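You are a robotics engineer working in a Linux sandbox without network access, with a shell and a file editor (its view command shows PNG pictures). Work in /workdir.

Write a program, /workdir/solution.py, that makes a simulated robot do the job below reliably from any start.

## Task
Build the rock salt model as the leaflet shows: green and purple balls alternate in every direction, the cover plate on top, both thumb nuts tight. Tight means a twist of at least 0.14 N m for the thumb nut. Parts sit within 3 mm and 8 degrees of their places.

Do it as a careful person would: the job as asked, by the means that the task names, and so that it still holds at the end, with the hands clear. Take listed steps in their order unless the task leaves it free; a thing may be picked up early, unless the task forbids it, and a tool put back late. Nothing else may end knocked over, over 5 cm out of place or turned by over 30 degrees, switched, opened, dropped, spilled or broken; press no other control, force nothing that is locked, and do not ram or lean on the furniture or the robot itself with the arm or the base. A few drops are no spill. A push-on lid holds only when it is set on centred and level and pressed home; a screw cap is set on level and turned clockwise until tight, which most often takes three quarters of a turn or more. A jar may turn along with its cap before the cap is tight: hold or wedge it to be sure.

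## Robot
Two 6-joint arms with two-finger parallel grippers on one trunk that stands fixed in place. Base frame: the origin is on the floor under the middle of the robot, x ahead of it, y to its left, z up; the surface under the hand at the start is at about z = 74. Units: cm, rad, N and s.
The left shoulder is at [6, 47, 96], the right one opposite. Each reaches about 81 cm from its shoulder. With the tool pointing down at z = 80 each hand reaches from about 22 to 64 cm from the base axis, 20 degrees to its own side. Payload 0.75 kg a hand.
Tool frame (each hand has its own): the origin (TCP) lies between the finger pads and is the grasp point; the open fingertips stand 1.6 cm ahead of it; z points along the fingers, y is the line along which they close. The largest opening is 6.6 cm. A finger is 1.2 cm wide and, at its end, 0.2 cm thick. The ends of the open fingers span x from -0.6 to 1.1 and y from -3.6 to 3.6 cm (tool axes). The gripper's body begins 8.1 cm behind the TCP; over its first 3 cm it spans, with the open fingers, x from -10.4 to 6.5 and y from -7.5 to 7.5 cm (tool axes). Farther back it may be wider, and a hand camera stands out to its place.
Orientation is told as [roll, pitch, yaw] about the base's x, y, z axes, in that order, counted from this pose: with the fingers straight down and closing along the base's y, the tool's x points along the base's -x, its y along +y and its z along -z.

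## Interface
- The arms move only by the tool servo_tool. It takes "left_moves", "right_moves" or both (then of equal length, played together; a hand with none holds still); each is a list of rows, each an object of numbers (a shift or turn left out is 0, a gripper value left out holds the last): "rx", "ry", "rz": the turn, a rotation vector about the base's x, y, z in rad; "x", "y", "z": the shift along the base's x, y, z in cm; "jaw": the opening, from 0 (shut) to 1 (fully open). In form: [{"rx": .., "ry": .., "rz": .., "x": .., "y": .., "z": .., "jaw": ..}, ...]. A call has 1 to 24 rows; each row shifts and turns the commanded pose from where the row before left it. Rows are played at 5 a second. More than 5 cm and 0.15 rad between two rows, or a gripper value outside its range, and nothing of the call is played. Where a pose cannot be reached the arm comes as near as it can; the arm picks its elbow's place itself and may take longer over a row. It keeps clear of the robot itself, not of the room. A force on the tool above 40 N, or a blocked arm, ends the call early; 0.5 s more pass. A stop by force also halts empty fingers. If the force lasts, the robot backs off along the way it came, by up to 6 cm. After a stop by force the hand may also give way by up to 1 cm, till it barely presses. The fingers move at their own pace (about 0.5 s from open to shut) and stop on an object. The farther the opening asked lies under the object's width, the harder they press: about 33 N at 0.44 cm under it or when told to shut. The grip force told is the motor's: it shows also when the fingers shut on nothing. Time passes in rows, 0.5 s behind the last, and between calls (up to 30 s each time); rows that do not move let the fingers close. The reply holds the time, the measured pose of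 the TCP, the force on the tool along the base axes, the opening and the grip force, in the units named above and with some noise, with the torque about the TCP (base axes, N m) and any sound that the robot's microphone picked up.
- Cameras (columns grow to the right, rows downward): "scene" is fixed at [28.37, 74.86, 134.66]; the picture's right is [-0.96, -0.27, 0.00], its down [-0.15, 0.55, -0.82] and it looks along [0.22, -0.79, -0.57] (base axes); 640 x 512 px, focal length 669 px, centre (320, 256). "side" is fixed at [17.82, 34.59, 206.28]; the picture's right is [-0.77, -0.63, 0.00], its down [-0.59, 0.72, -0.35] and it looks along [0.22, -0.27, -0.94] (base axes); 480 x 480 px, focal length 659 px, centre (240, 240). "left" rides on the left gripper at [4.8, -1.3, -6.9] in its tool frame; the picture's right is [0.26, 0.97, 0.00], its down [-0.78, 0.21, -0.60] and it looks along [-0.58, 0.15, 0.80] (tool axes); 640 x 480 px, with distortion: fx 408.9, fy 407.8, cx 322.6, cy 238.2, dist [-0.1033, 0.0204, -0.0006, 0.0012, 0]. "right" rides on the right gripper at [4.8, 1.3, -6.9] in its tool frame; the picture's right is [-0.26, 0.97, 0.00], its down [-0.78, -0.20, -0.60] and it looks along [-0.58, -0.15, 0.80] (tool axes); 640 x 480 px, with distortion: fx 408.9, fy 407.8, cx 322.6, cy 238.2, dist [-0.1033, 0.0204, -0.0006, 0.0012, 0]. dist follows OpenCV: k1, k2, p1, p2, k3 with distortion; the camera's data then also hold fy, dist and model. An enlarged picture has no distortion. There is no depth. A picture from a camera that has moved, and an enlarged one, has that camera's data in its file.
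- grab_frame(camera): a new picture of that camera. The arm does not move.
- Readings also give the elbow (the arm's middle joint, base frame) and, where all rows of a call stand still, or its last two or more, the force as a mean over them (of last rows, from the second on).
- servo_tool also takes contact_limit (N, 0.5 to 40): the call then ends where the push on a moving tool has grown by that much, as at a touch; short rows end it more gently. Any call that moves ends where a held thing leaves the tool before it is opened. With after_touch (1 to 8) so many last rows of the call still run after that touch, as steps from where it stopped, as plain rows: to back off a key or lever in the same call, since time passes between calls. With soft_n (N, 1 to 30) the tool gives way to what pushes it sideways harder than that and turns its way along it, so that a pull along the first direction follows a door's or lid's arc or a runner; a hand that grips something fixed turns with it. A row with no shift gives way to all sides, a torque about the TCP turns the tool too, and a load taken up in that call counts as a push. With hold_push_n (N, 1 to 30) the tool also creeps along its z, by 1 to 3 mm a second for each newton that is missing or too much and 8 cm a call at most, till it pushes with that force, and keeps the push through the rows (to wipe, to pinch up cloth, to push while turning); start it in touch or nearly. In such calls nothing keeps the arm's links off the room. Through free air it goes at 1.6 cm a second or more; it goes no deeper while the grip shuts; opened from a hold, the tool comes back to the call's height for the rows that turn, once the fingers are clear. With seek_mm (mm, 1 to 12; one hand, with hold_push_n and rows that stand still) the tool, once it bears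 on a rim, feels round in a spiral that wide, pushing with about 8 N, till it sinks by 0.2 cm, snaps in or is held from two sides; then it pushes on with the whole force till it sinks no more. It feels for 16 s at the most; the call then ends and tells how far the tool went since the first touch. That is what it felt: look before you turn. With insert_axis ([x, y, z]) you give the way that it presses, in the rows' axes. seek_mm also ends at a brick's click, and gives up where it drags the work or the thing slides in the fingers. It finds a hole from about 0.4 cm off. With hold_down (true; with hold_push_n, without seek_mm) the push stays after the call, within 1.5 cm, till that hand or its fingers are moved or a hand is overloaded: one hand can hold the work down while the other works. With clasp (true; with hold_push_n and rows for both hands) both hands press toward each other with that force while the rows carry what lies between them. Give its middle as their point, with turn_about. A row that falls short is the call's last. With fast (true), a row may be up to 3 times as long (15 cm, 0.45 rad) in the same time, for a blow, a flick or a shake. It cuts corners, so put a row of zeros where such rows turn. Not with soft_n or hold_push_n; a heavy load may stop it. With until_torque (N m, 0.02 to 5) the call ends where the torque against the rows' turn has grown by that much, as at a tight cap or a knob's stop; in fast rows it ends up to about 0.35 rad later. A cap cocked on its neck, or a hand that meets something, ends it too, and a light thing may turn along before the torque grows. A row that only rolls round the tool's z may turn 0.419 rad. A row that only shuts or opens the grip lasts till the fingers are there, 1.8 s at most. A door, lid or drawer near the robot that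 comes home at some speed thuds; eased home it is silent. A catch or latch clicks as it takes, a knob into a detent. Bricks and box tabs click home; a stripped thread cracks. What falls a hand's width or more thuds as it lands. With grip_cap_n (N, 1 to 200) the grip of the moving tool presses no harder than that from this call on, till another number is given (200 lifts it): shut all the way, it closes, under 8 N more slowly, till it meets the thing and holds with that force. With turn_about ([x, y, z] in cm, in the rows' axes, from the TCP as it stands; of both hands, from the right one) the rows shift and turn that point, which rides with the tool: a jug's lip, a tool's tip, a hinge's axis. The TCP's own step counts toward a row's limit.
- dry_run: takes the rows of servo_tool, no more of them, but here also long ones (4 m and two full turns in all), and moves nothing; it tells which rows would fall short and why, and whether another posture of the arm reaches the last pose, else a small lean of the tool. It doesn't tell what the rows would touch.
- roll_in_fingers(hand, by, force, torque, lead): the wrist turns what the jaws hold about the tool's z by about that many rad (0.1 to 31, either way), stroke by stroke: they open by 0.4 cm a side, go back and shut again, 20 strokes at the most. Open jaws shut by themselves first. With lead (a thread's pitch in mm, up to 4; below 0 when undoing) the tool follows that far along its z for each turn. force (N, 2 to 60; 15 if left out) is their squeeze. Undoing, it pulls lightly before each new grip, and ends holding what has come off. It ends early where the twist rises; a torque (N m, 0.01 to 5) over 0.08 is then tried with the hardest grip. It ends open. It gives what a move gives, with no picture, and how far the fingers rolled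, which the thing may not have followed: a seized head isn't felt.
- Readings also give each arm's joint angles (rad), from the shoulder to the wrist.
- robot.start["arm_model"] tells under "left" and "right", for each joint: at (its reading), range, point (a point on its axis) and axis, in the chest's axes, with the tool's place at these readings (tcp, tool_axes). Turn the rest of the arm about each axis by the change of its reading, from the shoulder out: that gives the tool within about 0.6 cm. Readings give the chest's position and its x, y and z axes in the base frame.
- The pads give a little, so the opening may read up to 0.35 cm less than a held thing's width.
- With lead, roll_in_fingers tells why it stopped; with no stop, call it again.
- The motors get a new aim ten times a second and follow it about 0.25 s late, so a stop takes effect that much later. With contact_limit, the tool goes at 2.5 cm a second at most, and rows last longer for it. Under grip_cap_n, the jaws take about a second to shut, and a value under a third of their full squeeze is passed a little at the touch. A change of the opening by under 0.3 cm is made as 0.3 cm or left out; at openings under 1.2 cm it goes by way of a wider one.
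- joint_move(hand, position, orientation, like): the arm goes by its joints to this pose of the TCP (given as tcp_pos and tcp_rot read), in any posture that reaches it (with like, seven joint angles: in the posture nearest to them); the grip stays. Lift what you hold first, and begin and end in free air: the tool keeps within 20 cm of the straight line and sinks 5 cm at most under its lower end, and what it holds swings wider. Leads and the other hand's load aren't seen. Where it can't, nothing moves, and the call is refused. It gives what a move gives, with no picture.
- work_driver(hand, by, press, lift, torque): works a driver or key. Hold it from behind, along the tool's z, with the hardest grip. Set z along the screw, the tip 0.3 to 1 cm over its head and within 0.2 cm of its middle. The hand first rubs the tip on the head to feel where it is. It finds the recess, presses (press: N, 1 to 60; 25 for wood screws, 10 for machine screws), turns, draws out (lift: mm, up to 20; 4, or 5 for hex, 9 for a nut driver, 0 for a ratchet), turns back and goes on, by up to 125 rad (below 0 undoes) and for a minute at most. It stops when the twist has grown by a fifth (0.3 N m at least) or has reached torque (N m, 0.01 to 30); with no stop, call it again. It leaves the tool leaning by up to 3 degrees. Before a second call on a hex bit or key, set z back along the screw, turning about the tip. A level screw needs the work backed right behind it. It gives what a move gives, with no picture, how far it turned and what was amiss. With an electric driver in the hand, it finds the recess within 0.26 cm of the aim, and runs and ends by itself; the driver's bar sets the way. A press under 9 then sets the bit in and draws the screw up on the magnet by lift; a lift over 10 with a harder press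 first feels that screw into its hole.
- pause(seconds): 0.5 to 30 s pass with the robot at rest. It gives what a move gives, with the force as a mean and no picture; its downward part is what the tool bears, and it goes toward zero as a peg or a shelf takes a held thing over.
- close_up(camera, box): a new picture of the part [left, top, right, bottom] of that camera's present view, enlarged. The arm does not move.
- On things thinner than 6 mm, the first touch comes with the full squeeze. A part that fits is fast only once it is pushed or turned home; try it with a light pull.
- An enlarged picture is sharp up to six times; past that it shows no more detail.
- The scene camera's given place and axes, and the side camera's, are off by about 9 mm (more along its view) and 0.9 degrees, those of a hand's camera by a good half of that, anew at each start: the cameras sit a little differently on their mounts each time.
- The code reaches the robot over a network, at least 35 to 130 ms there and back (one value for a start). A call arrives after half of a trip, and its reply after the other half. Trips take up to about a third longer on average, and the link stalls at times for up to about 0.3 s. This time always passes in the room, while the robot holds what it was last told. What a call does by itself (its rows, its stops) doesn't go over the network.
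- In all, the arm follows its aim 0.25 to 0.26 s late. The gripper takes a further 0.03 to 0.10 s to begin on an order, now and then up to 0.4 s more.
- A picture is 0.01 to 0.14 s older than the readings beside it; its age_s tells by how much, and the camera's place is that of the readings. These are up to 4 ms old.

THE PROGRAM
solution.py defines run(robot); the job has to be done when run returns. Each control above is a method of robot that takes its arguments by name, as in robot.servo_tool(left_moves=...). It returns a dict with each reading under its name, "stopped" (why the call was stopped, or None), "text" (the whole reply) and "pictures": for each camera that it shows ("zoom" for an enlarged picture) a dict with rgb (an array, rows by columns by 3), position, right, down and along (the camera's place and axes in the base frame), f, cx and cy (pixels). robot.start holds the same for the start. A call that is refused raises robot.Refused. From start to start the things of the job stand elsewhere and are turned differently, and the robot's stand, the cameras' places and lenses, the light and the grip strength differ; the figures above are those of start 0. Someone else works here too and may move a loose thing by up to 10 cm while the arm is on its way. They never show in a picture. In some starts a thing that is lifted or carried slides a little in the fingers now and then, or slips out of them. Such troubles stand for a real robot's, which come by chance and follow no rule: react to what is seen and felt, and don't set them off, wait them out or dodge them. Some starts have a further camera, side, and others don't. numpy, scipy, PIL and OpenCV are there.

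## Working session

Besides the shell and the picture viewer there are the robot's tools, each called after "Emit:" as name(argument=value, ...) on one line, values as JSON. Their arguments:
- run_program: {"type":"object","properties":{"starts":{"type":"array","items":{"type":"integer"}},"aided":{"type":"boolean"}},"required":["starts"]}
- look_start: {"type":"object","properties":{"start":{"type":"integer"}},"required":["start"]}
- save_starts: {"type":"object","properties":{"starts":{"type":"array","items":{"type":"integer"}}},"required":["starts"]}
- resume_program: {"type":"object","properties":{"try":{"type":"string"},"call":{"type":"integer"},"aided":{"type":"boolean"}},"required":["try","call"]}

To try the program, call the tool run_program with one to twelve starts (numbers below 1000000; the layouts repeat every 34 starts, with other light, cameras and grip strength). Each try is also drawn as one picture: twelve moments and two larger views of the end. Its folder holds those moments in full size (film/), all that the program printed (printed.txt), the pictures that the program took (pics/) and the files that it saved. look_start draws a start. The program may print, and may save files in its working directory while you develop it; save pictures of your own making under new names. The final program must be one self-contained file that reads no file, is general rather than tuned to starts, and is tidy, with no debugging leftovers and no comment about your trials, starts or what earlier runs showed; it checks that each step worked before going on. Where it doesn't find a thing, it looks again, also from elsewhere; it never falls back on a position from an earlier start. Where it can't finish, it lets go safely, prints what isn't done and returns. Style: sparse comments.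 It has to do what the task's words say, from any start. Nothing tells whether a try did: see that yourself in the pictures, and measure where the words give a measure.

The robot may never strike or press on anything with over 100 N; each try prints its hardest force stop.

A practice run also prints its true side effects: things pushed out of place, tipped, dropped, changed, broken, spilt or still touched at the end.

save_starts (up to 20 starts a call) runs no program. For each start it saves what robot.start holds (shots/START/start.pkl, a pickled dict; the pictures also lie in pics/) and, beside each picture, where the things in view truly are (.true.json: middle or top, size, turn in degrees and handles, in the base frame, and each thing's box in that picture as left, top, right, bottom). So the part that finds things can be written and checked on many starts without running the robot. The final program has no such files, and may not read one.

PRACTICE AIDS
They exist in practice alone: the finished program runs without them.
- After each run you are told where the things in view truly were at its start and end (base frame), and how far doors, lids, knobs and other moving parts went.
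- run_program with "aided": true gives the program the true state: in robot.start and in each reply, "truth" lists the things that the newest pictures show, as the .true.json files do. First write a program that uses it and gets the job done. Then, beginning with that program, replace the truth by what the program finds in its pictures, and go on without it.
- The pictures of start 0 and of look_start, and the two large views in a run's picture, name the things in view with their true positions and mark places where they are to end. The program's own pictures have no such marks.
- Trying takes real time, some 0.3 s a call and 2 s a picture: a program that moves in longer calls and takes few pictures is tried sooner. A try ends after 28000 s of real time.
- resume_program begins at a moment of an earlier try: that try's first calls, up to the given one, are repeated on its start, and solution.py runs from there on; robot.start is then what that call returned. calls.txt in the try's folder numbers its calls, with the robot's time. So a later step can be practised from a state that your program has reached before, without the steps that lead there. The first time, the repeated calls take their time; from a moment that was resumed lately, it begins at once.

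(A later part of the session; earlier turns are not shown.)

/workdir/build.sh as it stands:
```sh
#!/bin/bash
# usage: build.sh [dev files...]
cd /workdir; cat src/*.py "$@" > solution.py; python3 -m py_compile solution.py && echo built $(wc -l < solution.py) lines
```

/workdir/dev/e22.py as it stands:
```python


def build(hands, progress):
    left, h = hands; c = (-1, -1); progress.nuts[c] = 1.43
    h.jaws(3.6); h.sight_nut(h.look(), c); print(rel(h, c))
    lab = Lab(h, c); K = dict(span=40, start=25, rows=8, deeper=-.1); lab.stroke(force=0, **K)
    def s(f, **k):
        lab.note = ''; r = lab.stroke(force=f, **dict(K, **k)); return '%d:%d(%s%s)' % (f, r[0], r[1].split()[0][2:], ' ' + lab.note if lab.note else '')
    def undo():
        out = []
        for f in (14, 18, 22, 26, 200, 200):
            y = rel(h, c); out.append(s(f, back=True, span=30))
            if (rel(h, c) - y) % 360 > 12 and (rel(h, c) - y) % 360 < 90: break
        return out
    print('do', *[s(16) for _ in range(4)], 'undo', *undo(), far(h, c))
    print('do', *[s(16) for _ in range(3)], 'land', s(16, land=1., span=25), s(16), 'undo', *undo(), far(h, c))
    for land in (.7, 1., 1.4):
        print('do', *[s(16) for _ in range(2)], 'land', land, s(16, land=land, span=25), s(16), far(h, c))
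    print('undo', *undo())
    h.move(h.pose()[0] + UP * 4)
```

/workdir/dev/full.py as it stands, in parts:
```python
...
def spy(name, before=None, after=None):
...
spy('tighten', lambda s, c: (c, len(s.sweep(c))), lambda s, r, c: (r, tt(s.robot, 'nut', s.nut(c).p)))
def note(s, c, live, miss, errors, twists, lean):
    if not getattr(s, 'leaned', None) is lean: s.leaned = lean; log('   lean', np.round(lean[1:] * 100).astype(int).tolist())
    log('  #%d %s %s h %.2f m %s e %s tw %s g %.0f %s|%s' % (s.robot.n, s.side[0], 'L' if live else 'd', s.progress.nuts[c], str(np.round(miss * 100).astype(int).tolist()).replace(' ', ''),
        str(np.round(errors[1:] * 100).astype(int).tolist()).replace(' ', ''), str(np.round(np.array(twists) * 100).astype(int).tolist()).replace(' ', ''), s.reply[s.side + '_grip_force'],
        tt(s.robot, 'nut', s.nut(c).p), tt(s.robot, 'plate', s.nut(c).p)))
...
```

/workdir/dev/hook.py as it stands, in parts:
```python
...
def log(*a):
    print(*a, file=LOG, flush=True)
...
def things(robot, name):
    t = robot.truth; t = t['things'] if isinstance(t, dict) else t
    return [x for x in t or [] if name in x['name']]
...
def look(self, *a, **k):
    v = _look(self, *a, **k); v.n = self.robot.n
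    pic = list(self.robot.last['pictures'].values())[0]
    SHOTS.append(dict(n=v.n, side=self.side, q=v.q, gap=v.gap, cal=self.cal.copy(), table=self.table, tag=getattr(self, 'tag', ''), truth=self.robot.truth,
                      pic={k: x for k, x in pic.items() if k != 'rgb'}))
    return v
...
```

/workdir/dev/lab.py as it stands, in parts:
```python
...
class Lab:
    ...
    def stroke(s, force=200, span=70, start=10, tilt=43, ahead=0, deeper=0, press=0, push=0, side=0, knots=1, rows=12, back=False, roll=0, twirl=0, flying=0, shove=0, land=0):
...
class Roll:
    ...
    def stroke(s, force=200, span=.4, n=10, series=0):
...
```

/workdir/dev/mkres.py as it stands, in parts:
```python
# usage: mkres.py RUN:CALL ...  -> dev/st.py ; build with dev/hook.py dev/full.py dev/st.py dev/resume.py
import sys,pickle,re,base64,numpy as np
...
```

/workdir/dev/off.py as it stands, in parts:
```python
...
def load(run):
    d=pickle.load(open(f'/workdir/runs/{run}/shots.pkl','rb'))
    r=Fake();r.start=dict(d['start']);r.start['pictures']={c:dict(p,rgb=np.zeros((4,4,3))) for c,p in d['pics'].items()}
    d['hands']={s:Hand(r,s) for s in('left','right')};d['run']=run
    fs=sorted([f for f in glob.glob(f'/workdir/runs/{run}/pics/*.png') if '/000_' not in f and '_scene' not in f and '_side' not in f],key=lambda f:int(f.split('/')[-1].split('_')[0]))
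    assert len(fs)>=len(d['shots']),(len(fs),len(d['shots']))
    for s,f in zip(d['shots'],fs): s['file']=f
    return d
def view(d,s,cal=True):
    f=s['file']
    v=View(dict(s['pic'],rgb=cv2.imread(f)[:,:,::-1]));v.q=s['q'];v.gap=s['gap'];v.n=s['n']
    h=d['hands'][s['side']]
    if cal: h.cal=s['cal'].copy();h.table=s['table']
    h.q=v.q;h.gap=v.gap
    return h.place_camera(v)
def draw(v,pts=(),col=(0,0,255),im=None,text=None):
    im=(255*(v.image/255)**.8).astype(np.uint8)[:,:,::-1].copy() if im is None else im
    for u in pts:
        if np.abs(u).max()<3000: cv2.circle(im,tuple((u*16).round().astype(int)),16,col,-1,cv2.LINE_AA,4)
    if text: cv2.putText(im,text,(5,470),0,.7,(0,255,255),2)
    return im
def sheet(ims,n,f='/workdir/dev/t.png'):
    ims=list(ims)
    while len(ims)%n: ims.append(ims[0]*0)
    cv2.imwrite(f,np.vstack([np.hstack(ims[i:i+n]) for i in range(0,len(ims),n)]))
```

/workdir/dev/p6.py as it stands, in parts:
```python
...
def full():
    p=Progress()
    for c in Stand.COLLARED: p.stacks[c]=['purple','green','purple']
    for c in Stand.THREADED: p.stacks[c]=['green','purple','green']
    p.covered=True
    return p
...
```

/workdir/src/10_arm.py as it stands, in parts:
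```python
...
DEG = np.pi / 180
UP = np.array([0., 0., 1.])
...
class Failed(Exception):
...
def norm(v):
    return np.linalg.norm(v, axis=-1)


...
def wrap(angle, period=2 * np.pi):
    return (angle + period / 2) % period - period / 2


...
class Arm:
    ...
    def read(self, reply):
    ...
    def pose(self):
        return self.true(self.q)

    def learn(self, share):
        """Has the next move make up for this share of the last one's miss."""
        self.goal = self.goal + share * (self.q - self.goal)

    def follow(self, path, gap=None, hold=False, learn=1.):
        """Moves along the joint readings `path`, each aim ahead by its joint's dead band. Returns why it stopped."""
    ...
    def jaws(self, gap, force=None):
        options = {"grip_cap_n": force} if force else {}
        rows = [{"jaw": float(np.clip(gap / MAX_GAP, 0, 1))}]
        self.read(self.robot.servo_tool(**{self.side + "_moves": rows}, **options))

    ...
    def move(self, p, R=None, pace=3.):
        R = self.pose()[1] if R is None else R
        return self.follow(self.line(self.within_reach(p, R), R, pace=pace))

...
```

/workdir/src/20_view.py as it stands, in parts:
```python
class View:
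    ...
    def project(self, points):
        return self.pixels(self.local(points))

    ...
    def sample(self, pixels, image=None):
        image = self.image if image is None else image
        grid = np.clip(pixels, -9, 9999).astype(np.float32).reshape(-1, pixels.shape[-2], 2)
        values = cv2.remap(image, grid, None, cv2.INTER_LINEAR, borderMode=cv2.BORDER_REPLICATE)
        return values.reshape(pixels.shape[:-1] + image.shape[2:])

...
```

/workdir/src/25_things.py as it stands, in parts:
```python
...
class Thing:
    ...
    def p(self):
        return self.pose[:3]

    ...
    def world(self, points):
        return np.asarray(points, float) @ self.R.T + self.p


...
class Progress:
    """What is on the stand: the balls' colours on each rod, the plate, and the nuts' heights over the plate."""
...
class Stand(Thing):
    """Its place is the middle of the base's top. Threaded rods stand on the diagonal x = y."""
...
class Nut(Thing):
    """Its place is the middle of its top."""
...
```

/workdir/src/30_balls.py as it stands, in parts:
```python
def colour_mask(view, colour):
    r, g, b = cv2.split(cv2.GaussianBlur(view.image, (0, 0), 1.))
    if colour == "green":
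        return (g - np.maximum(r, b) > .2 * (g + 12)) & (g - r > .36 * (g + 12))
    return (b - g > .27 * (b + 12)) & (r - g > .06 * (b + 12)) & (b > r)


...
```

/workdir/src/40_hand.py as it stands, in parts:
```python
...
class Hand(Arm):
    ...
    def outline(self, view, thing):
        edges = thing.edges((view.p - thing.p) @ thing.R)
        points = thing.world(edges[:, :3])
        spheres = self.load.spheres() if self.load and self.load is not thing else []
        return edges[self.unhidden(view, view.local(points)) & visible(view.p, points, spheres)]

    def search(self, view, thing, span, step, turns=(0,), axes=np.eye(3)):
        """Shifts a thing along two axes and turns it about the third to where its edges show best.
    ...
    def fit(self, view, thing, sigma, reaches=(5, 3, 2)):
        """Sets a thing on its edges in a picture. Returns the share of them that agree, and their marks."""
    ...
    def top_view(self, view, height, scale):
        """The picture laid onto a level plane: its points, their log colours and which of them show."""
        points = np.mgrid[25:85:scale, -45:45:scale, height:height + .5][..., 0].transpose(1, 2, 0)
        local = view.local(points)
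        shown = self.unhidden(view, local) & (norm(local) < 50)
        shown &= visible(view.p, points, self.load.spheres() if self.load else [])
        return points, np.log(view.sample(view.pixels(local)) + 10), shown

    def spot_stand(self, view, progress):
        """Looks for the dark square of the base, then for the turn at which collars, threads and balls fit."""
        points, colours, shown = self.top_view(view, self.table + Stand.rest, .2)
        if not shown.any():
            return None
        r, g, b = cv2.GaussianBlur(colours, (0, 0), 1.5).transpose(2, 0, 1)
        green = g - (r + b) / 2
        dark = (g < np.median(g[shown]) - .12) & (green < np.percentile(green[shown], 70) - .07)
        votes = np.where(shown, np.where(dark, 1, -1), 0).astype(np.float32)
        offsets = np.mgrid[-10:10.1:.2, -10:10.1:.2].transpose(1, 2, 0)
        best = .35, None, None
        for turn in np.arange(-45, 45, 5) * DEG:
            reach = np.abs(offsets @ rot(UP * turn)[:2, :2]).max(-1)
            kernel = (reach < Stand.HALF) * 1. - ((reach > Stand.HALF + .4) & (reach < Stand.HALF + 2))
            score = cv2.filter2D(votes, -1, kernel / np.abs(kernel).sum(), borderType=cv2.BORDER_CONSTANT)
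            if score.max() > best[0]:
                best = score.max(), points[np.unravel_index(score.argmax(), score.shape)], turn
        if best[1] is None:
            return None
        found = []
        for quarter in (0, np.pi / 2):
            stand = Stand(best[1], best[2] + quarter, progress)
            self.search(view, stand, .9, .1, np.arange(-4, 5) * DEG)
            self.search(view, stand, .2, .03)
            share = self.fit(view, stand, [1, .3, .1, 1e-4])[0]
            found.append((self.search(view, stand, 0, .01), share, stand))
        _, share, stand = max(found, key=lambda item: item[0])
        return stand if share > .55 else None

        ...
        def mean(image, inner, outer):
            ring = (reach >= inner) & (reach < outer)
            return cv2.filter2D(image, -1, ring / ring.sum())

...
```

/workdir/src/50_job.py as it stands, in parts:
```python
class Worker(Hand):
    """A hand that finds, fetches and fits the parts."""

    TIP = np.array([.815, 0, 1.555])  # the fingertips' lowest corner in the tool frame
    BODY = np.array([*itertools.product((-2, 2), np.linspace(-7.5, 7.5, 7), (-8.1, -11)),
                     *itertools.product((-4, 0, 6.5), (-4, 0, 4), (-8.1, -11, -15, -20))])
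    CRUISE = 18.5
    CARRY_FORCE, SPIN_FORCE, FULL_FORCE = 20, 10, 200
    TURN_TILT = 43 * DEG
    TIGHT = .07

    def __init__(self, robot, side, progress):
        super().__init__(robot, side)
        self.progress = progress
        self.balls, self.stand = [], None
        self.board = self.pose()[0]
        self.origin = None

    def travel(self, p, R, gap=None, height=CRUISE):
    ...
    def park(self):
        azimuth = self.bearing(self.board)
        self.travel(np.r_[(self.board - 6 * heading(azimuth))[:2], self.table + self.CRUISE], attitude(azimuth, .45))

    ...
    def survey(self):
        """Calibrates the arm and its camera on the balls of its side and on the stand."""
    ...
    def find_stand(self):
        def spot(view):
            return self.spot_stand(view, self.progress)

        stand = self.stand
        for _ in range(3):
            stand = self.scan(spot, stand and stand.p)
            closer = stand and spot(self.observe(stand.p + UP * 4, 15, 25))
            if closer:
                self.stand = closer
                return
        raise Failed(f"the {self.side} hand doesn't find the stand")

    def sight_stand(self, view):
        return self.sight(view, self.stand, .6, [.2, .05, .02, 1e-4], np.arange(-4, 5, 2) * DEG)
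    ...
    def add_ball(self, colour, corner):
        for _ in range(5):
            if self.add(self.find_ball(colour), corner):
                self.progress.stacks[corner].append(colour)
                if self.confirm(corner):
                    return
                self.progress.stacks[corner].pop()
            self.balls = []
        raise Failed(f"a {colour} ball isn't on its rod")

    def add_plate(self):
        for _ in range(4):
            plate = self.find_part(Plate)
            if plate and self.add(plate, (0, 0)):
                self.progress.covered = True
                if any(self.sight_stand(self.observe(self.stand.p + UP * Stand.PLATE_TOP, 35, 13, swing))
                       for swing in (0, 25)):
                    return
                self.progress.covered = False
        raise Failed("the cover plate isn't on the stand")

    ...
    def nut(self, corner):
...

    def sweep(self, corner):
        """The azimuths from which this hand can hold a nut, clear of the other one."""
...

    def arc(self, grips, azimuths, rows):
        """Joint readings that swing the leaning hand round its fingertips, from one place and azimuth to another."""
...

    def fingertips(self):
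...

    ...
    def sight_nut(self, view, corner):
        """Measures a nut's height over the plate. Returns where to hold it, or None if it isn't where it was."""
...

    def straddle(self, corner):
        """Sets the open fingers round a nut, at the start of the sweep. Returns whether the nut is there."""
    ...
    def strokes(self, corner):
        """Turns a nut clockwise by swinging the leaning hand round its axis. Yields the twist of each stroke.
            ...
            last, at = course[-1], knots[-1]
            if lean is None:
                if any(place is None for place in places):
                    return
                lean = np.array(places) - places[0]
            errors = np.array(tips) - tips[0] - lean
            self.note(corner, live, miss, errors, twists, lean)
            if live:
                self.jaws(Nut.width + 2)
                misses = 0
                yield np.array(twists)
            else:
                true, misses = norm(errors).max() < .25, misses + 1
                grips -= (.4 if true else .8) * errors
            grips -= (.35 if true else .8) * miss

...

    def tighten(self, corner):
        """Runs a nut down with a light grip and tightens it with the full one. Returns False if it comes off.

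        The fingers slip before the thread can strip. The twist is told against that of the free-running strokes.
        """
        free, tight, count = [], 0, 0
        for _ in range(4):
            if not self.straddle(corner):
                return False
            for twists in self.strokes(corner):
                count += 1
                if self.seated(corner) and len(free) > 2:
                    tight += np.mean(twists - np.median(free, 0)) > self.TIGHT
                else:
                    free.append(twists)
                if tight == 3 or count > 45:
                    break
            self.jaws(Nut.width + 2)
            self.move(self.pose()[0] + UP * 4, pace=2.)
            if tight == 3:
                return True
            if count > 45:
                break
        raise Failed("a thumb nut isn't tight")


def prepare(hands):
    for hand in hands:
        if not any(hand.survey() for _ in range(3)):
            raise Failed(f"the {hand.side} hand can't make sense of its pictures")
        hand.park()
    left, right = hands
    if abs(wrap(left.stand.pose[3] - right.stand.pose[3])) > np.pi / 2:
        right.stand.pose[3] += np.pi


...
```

Emit:
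resume_program(try="026_start104", call=1011, aided=true)

```text
start 104: the program ran to its end; ended at 2175 s after 273 calls; force stops 0; side effects: none; picture: runs/047_start104/film.png
truly, at the start (base frame, cm): sodium ball middle [52.9, -20.7, 76.3], turned -75.0 degrees; sodium ball middle [48.4, -28.1, 76.3], turned -75.0 degrees; chloride ball middle [54.4, -26.5, 77.2], turned -75.0 degrees; chloride ball middle [51.3, -14.9, 77.2], turned -75.0 degrees; sodium ball middle [45.3, -16.6, 76.3], turned -75.0 degrees; sodium ball middle [51.9, 13.9, 76.3], turned -81.0 degrees; chloride ball middle [46.9, -22.3, 77.2], turned -75.0 degrees; chloride ball middle [51.1, 19.9, 77.2], turned -81.0 degrees; sodium ball middle [45.8, 13.0, 76.3], turned -81.0 degrees; sodium ball middle [44.9, 18.9, 76.3], turned -81.0 degrees; chloride ball middle [50.2, 25.8, 77.2], turned -81.0 degrees; chloride ball middle [44.0, 24.9, 77.2], turned -81.0 degrees; cover plate middle [64.8, -23.7, 76.0], turned -87.0 degrees; thumb nut middle [64.4, -17.3, 75.5], turned 93.0 degrees; thumb nut middle [65.2, -30.1, 75.5], turned 93.0 degrees; peg board middle [49.9, -21.5, 75.1], turned -75.0 degrees
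truly, at the end (base frame, cm): sodium ball middle [53.5, -0.4, 83.9], turned -28.0 degrees; sodium ball middle [53.5, -0.3, 77.8], turned -28.0 degrees; chloride ball middle [53.5, -0.3, 80.8], turned -27.0 degrees; chloride ball middle [50.1, -0.5, 83.9], turned -27.0 degrees; sodium ball middle [50.1, -0.5, 80.9], turned -27.0 degrees; sodium ball middle [50.0, 2.8, 83.9], turned -103.0 degrees; chloride ball middle [50.1, -0.4, 77.8], turned -27.0 degrees; chloride ball middle [53.4, 3.0, 83.9], turned -125.0 degrees; sodium ball middle [53.3, 3.0, 80.9], turned -121.0 degrees; sodium ball middle [50.0, 2.9, 77.8], turned -124.0 degrees; chloride ball middle [50.0, 2.8, 80.8], turned -124.0 degrees; chloride ball middle [53.4, 3.0, 77.8], turned -122.0 degrees; cover plate middle [51.8, 1.3, 86.3], turned 2.0 degrees; thumb nut middle [50.1, -0.5, 87.4], turned 9.0 degrees; thumb nut middle [53.3, 3.0, 87.4], turned 135.0 degrees; lattice stand middle [51.7, 1.3, 80.9], turned -88.0 degrees
-149.0
do 16:171(11) 16:131(19) 16:106(25) 16:105(27) undo 14:121(-20) 133
do 16:104(22) 16:104(23) 16:103(22) land 16:78(10 f8 c2 f7 c10) 16:78(15) undo 14:78(-24) 18:79(-27) 22:79(-21) 26:79(-20) 200:80(-28) 200:80(-23) 133
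do 16:80(14) 16:80(15) land 0.7 16:54(9 f7 c7 f4 c14) 16:54(18) 133
do 16:54(21) 16:54(19) land 1.0 16:29(8 f10 c3 f7 c12) 16:29(18) 133
do 16:29(12) 16:29(14) land 1.4 16:6(9 f12 c0 f8 c7) 16:6(14) 133
undo 14:6(-16) 18:6(-22) 22:6(-18) 26:7(-21) 200:7(-27) 200:7(-22)
The rock salt model is built.
```

```bash
cd /workdir
cat > dev/tw2.py <<'E'
import re,glob,sys,numpy as np
np.set_printoptions(linewidth=200)
for f in sorted(glob.glob(f'/workdir/runs/{sys.argv[1]}_start*/log.txt')):
    seq={}
    for l in open(f):
        m=re.search(r'#\d+ (\w) L h ([\d.]+).* tw (\[.*?\]) g (\d+) T\[(.*?)\] y(-?\d+) t(\d+)\|T\[.*?\] y(-?\d+)',l)
        if m: seq.setdefault(m.group(1),[]).append((float(m.group(2)),eval(m.group(3)),int(m.group(4)),int(m.group(6))-int(m.group(8))))
    for s,v in seq.items():
        y=np.array([a[3] for a in v]); d=np.r_[90,(-np.diff(y)+30)%360-30]
        tw=np.array([a[1] for a in v]); g=np.array([a[2] for a in v]); h=np.array([a[0] for a in v])
        free=np.median(tw[g<15],0); rise=(tw-free).mean(1).round().astype(int)
        print(f[-11:-8],s,'g',g.max(),'n',len(v),'spin max',rise[g<15].max(),'full free',rise[(g>15)&(d>70)],'part',rise[(g>15)&(d<=70)&(d>10)],'stall',rise[(g>15)&(d<=10)][:9],'h',h[d<=10].min(initial=9),h[d<=10].max(initial=0))
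E
python3 dev/tw2.py 026
```

```text
104 l g 32 n 34 spin max 2 full free [-2 -1 -1  3] part [] stall [10  9  7  7  4  8 15 13 17] h 1.42 1.44
104 r g 32 n 28 spin max 2 full free [-1 -1  0  2] part [9] stall [15 14 13] h 1.45 1.45
106 l g 28 n 46 spin max 3 full free [ 0  2  1 -2  1  4] part [16] stall [11  9  8  8  9  7  5  6  3] h 1.4 1.41
108 l g 26 n 29 spin max 2 full free [ 0 -2  0  0  5] part [] stall [12 12 10] h 1.42 1.42
108 r g 26 n 35 spin max 2 full free [ 0 -2 -2 -2  2] part [12] stall [ 9  8  9  8  5  8  8 10  9] h 1.42 1.43
110 l g 29 n 35 spin max 2 full free [-2  2 -1 -1  0] part [14] stall [12  8  9  7  4  5  8  9  8] h 1.4 1.41
110 r g 28 n 31 spin max 2 full free [ 1 -2 -1 -2  2] part [5] stall [ 6 10  6 14 13 13] h 1.41 1.42
113 l g 33 n 28 spin max 2 full free [ 1 -1 -1 -2] part [11] stall [10  8 12] h 1.42 1.43
113 r g 33 n 28 spin max 2 full free [ 0 -5  1 -2  1  6] part [] stall [20 17 18] h 1.42 1.42
114 l g 34 n 28 spin max 1 full free [ 0  3  0 -1  7] part [] stall [13 14 11] h 1.41 1.42
114 r g 33 n 27 spin max 2 full free [ 0 -1  0  0] part [12] stall [12 14] h 1.43 1.43
121 l g 33 n 29 spin max 5 full free [ 2 -2  0  1 -1  8] part [15] stall [15 19] h 1.41 1.41
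121 r g 34 n 28 spin max 2 full free [0 1 2] part [16] stall [13 13] h 1.46 1.46
124 l g 30 n 29 spin max 2 full free [-2 -3 -1 -1 -4] part [10] stall [ 9 13 11 12] h 1.4 1.41
124 r g 30 n 34 spin max 3 full free [-1  1 -2 -4 -2  1] part [12] stall [ 8  8  6  9  9  9 11  8 13] h 1.41 1.42
127 l g 24 n 37 spin max 2 full free [-2  1  0 -1 -3] part [6] stall [ 3  7  6  7  5  9  8  8 10] h 1.39 1.41
127 r g 23 n 27 spin max 2 full free [-2 -2] part [11] stall [14 14] h 1.46 1.46
```

```bash
cd /workdir; cat dev/off.py; cat runs/029_start127/log.txt | head -20; python3 - <<'E'
import pickle
d=pickle.load(open('/workdir/runs/029_start127/shots.pkl','rb'))
print([(s['n'],s['side'][0],s['tag']) for s in d['shots']])
E
```

```text
import sys,glob,pickle,json,time,numpy as np,cv2
sys.path.insert(0,'/workdir')
exec(''.join(open(f).read() for f in sorted(glob.glob('/workdir/src/*.py'))))
np.set_printoptions(precision=2, suppress=True, linewidth=200)
class Fake: pass
def load(run):
    d=pickle.load(open(f'/workdir/runs/{run}/shots.pkl','rb'))
    r=Fake();r.start=dict(d['start']);r.start['pictures']={c:dict(p,rgb=np.zeros((4,4,3))) for c,p in d['pics'].items()}
    d['hands']={s:Hand(r,s) for s in('left','right')};d['run']=run
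    fs=sorted([f for f in glob.glob(f'/workdir/runs/{run}/pics/*.png') if '/000_' not in f and '_scene' not in f and '_side' not in f],key=lambda f:int(f.split('/')[-1].split('_')[0]))
    assert len(fs)>=len(d['shots']),(len(fs),len(d['shots']))
    for s,f in zip(d['shots'],fs): s['file']=f
    return d
def view(d,s,cal=True):
    f=s['file']
    v=View(dict(s['pic'],rgb=cv2.imread(f)[:,:,::-1]));v.q=s['q'];v.gap=s['gap'];v.n=s['n']
    h=d['hands'][s['side']]
    if cal: h.cal=s['cal'].copy();h.table=s['table']
    h.q=v.q;h.gap=v.gap
    return h.place_camera(v)
def draw(v,pts=(),col=(0,0,255),im=None,text=None):
    im=(255*(v.image/255)**.8).astype(np.uint8)[:,:,::-1].copy() if im is None else im
    for u in pts:
        if np.abs(u).max()<3000: cv2.circle(im,tuple((u*16).round().astype(int)),16,col,-1,cv2.LINE_AA,4)
    if text: cv2.putText(im,text,(5,470),0,.7,(0,255,255),2)
    return im
def sheet(ims,n,f='/workdir/dev/t.png'):
    ims=list(ims)
    while len(ims)%n: ims.append(ims[0]*0)
    cv2.imwrite(f,np.vstack([np.hstack(ims[i:i+n]) for i in range(0,len(ims),n)]))
#1094 r scan 
#1100 r scan 
#1106 r scan 
END 1114 1821.7 9
[(1096, 'r', 'scan'), (1098, 'r', 'scan'), (1100, 'r', 'find_stand'), (1102, 'r', 'scan'), (1104, 'r', 'scan'), (1106, 'r', 'find_stand'), (1108, 'r', 'scan'), (1110, 'r', 'scan'), (1112, 'r', 'find_stand')]
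```

```bash
cd /workdir; cat > dev/o10.py <<'E'
exec(open('/workdir/dev/off.py').read())
d=load('029_start127'); ims=[]
st=pickle.loads(pickle.load(open('/workdir/runs/026_start127/shots.pkl','rb'))['states'][854]); pr=Progress(); pr.__dict__.update(st['progress']); pr.nuts={k:1.43 for k in pr.nuts}
true=st['hands']['right']['stand']
for s in d['shots'][:3]:
    v=view(d,s); h=d['hands']['right']
    t0=time.time(); r=h.spot_stand(v,pr)
    stand=Stand(true[:3],true[3],pr); share=h.fit(v,stand,[1,.3,.1,1e-4])[0]
    print(s['n'],r and r.pose[:4],'ref',stand.pose[:4],'share %.2f'%share,'%.1fs'%(time.time()-t0))
    im=draw(v,v.project(stand.world(h.outline(v,stand)[:,:3])))
    pts,col,shown=h.top_view(v,h.table+Stand.rest,.2)
    ims.append(im)
sheet(ims,3)
E
python3 dev/o10.py
```

```text
1096 None ref [52.29  1.72 75.7   0.08] share 0.93 0.1s
1098 [52.29  1.73 75.69  0.08] ref [52.29  1.73 75.69  0.08] share 0.96 0.3s
1100 None ref [52.29  1.74 75.71  0.08] share 0.92 0.1s
```

View /workdir/dev/t.png

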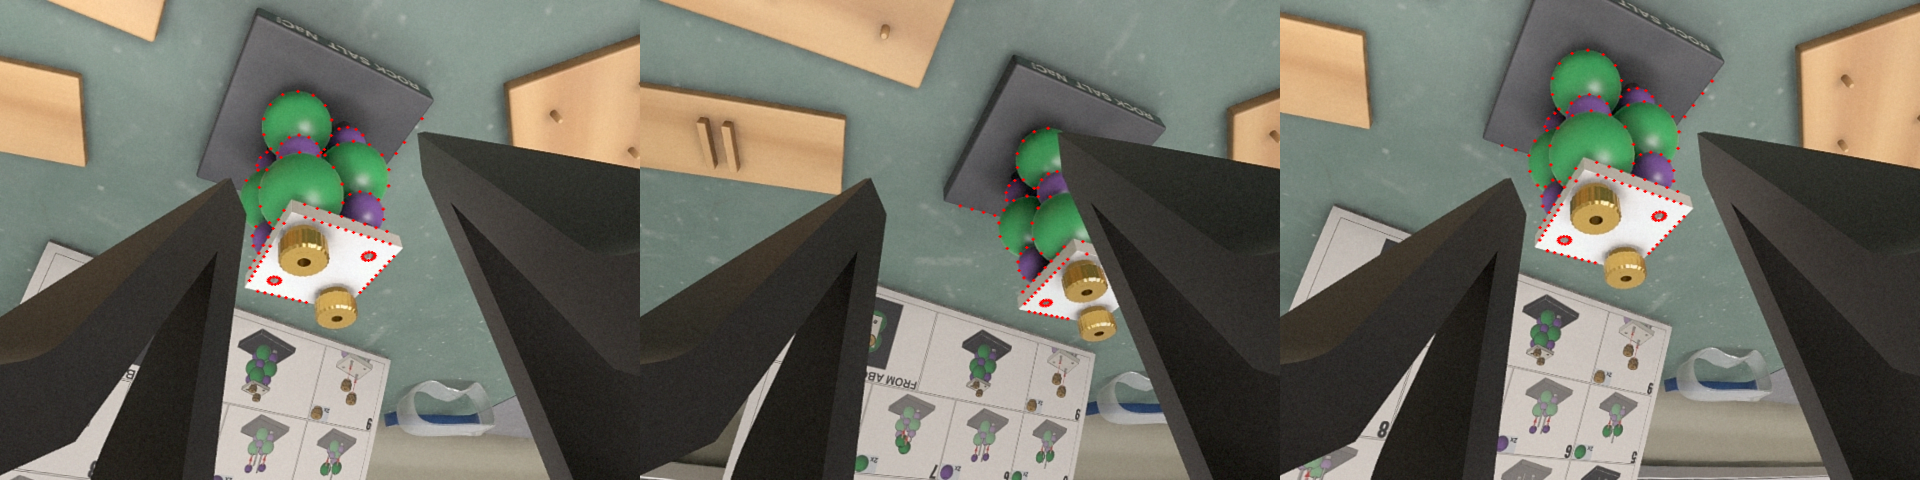

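```bash
cd /workdir; python3 - <<'E'
s=open('src/40_hand.py').read()
old="""        dark = (g < np.median(g[shown]) - .12) & (green < np.percentile(green[shown], 70) - .07)
        votes = np.where(shown, np.where(dark, 1, -1), 0).astype(np.float32)
        offsets = np.mgrid[-10:10.1:.2, -10:10.1:.2].transpose(1, 2, 0)
        best = .35, None, None
"""
new="""        dark = (g < np.median(g[shown]) - .12) & (green < np.percentile(green[shown], 70) - .07)
        balls = (colour_mask(view, "green") | colour_mask(view, "purple")).astype(np.float32)
        shown &= view.sample(view.project(points), balls) < .5
        votes = np.where(shown, np.where(dark, 1, -1), 0).astype(np.float32)
        offsets = np.mgrid[-10:10.1:.2, -10:10.1:.2].transpose(1, 2, 0)
        best = .2, None, None
"""
assert old in s
open('src/40_hand.py','w').write(s.replace(old,new))
E
cat > dev/o11.py <<'E'
exec(open('/workdir/dev/off.py').read())
for run in sys.argv[1:]:
    d=load(run); out=[]
    states=sorted((n,pickle.loads(v)) for n,v in d['states'].items())
    for s in d['shots']:
        if s['tag'] not in ('confirm','add_plate','tighten') or s['pic']['f']>500: continue
        nxt=[st for n,st in states if n>=s['n']]
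        if not nxt: continue
        pr=Progress(); pr.__dict__.update(nxt[0]['progress']); true=nxt[0]['hands'][s['side']]['stand']
        v=view(d,s); h=d['hands'][s['side']]
        if v.p[2]<92 or s['tag']!='confirm': continue
        r=h.spot_stand(v,pr)
        out.append('-' if r is None else 'ok' if norm(r.p-true[:3])<.4 and abs(wrap(r.pose[3]-true[3],np.pi))<.05 else 'BAD%s'%(r.pose[:4]-true[:4]))
    print(run,*out)
E
python3 dev/o10.py; python3 dev/o11.py 026_start104 026_start108 026_start110 026_start113 026_start114 026_start121 026_start124 026_start127 026_start106 026_start116
```

```text
1096 [52.29  1.72 75.7   0.08] ref [52.29  1.72 75.7   0.08] share 0.93 0.4s
1098 [52.29  1.73 75.69  0.08] ref [52.29  1.73 75.69  0.08] share 0.96 0.3s
1100 [52.3   1.74 75.71  0.08] ref [52.29  1.74 75.71  0.08] share 0.92 0.4s
026_start104 ok ok ok ok ok ok ok ok ok ok ok ok
026_start108 ok ok ok ok ok ok ok ok ok ok ok ok
026_start110 ok ok ok ok ok ok ok ok ok ok ok ok
026_start113 ok ok ok ok ok ok ok ok ok ok ok ok
026_start114 ok ok ok ok ok ok ok ok ok ok ok ok
026_start121 ok ok ok ok ok ok ok ok ok ok ok ok
026_start124 ok ok ok ok ok ok ok ok ok ok ok ok
026_start127 ok ok ok ok ok ok ok ok ok ok ok ok
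026_start106 ok ok ok ok ok ok ok ok ok ok ok ok
026_start116 ok ok ok ok ok ok ok ok ok ok ok ok
```

```bash
cd /workdir; python3 - <<'E'
s=open('src/50_job.py').read()
def sub(old,new):
    global s
    assert s.count(old)==1,(s.count(old),old)
    s=s.replace(old,new)
sub("    TIGHT = .07\n","    TIGHT = .06\n")
sub("""            if closer:
                self.stand = closer
                return
""","""            if closer:
                if self.stand:
                    closer.pose[3] = self.stand.pose[3] + wrap(closer.pose[3] - self.stand.pose[3], np.pi)
                self.stand = closer
                return
""")
sub("""    for hand in hands:
        if not any(hand.survey() for _ in range(3)):
            raise Failed(f"the {hand.side} hand can't make sense of its pictures")
        hand.park()
    left, right = hands
    if abs(wrap(left.stand.pose[3] - right.stand.pose[3])) > np.pi / 2:
        right.stand.pose[3] += np.pi
""","""    for hand in hands:
        hand.stand = hands[0].stand
        if not any(hand.survey() for _ in range(3)):
            raise Failed(f"the {hand.side} hand can't make sense of its pictures")
        hand.park()
""")
sub("""    def tighten(self, corner):
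""","""    def nip_up(self, corner):
        \"\"\"Gives a seated nut a last short turn, eased by the fingertips holding the plate down beside it.

        That leaves it tighter than the pads' friction alone can. Returns whether it was done.
        \"\"\"
        middle = min(self.sweep(corner)[4:-4], key=lambda a: abs(wrap(a - self.stand.pose[3] + np.pi / 4, np.pi / 2)))
        wind_up, start, end = middle + np.array([19, 12, -12]) * DEG
        self.learn(1)
        last, grip, at = self.fingertips(), self.fingertips(), np.arctan2(*self.pose()[1][1::-1, 2])
        for _ in range(5):
            self.follow(self.arc([last, grip], [at, wind_up], 14) + self.arc([grip] * 2, [wind_up, start], 5), learn=0)
            place = self.sight_nut(self.look(), corner)
            if place is None:
                return False
            miss = self.fingertips() - place
            if norm(miss) < .2:
                break
            last, grip, at = grip, grip - .7 * miss, start
        else:
            return False
        self.jaws(Nut.width + .4)
        self.follow(self.arc([grip, grip - UP], [start] * 2, 6), learn=0)
        done = abs(self.fingertips()[2] - self.stand.p[2] - Stand.PLATE_TOP) < .25
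        if done:
            self.jaws(0, self.FULL_FORCE)
            done = not self.follow(self.arc([grip - UP] * 2, [start, end], 8), learn=0)
            self.jaws(Nut.width + .5)
        self.move(self.pose()[0] + UP * 1.5, pace=.5)
        return done

    def tighten(self, corner):
""")
sub("""        for _ in range(4):
            if not self.straddle(corner):
                return False
            for twists in self.strokes(corner):
""","""        for _ in range(5):
            if not self.straddle(corner):
                return False
            for twists in self.strokes(corner) if tight < 3 else ():
""")
sub("""            self.jaws(Nut.width + 2)
            self.move(self.pose()[0] + UP * 4, pace=2.)
            if tight == 3:
                return True
            if count > 45:
                break
""","""            done = tight == 3 and self.nip_up(corner)
            self.jaws(Nut.width + 2)
            self.move(self.pose()[0] + UP * 4, pace=2.)
            if done:
                return True
            if count > 45 and tight < 3:
                break
""")
open('src/50_job.py','w').write(s)
s=open('dev/full.py').read()
sub("def note(s, c,","""def relyaw(s, c):
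    n, p = things(s.robot, 'nut'), things(s.robot, 'plate')
    return [int(x['yaw'] - p[0]['yaw']) for x in sorted(n, key=lambda t: norm(t['centre'] - s.nut(c).p))] if n and p else None
def nipped(s, r, c):
    s.look(); return (r, relyaw(s, c))
spy('nip_up', lambda s, c: relyaw(s, c), nipped)
def note(s, c,""")
open('dev/full.py','w').write(s)
E
./build.sh dev/hook.py dev/full.py
```

```text
built 1541 lines
```

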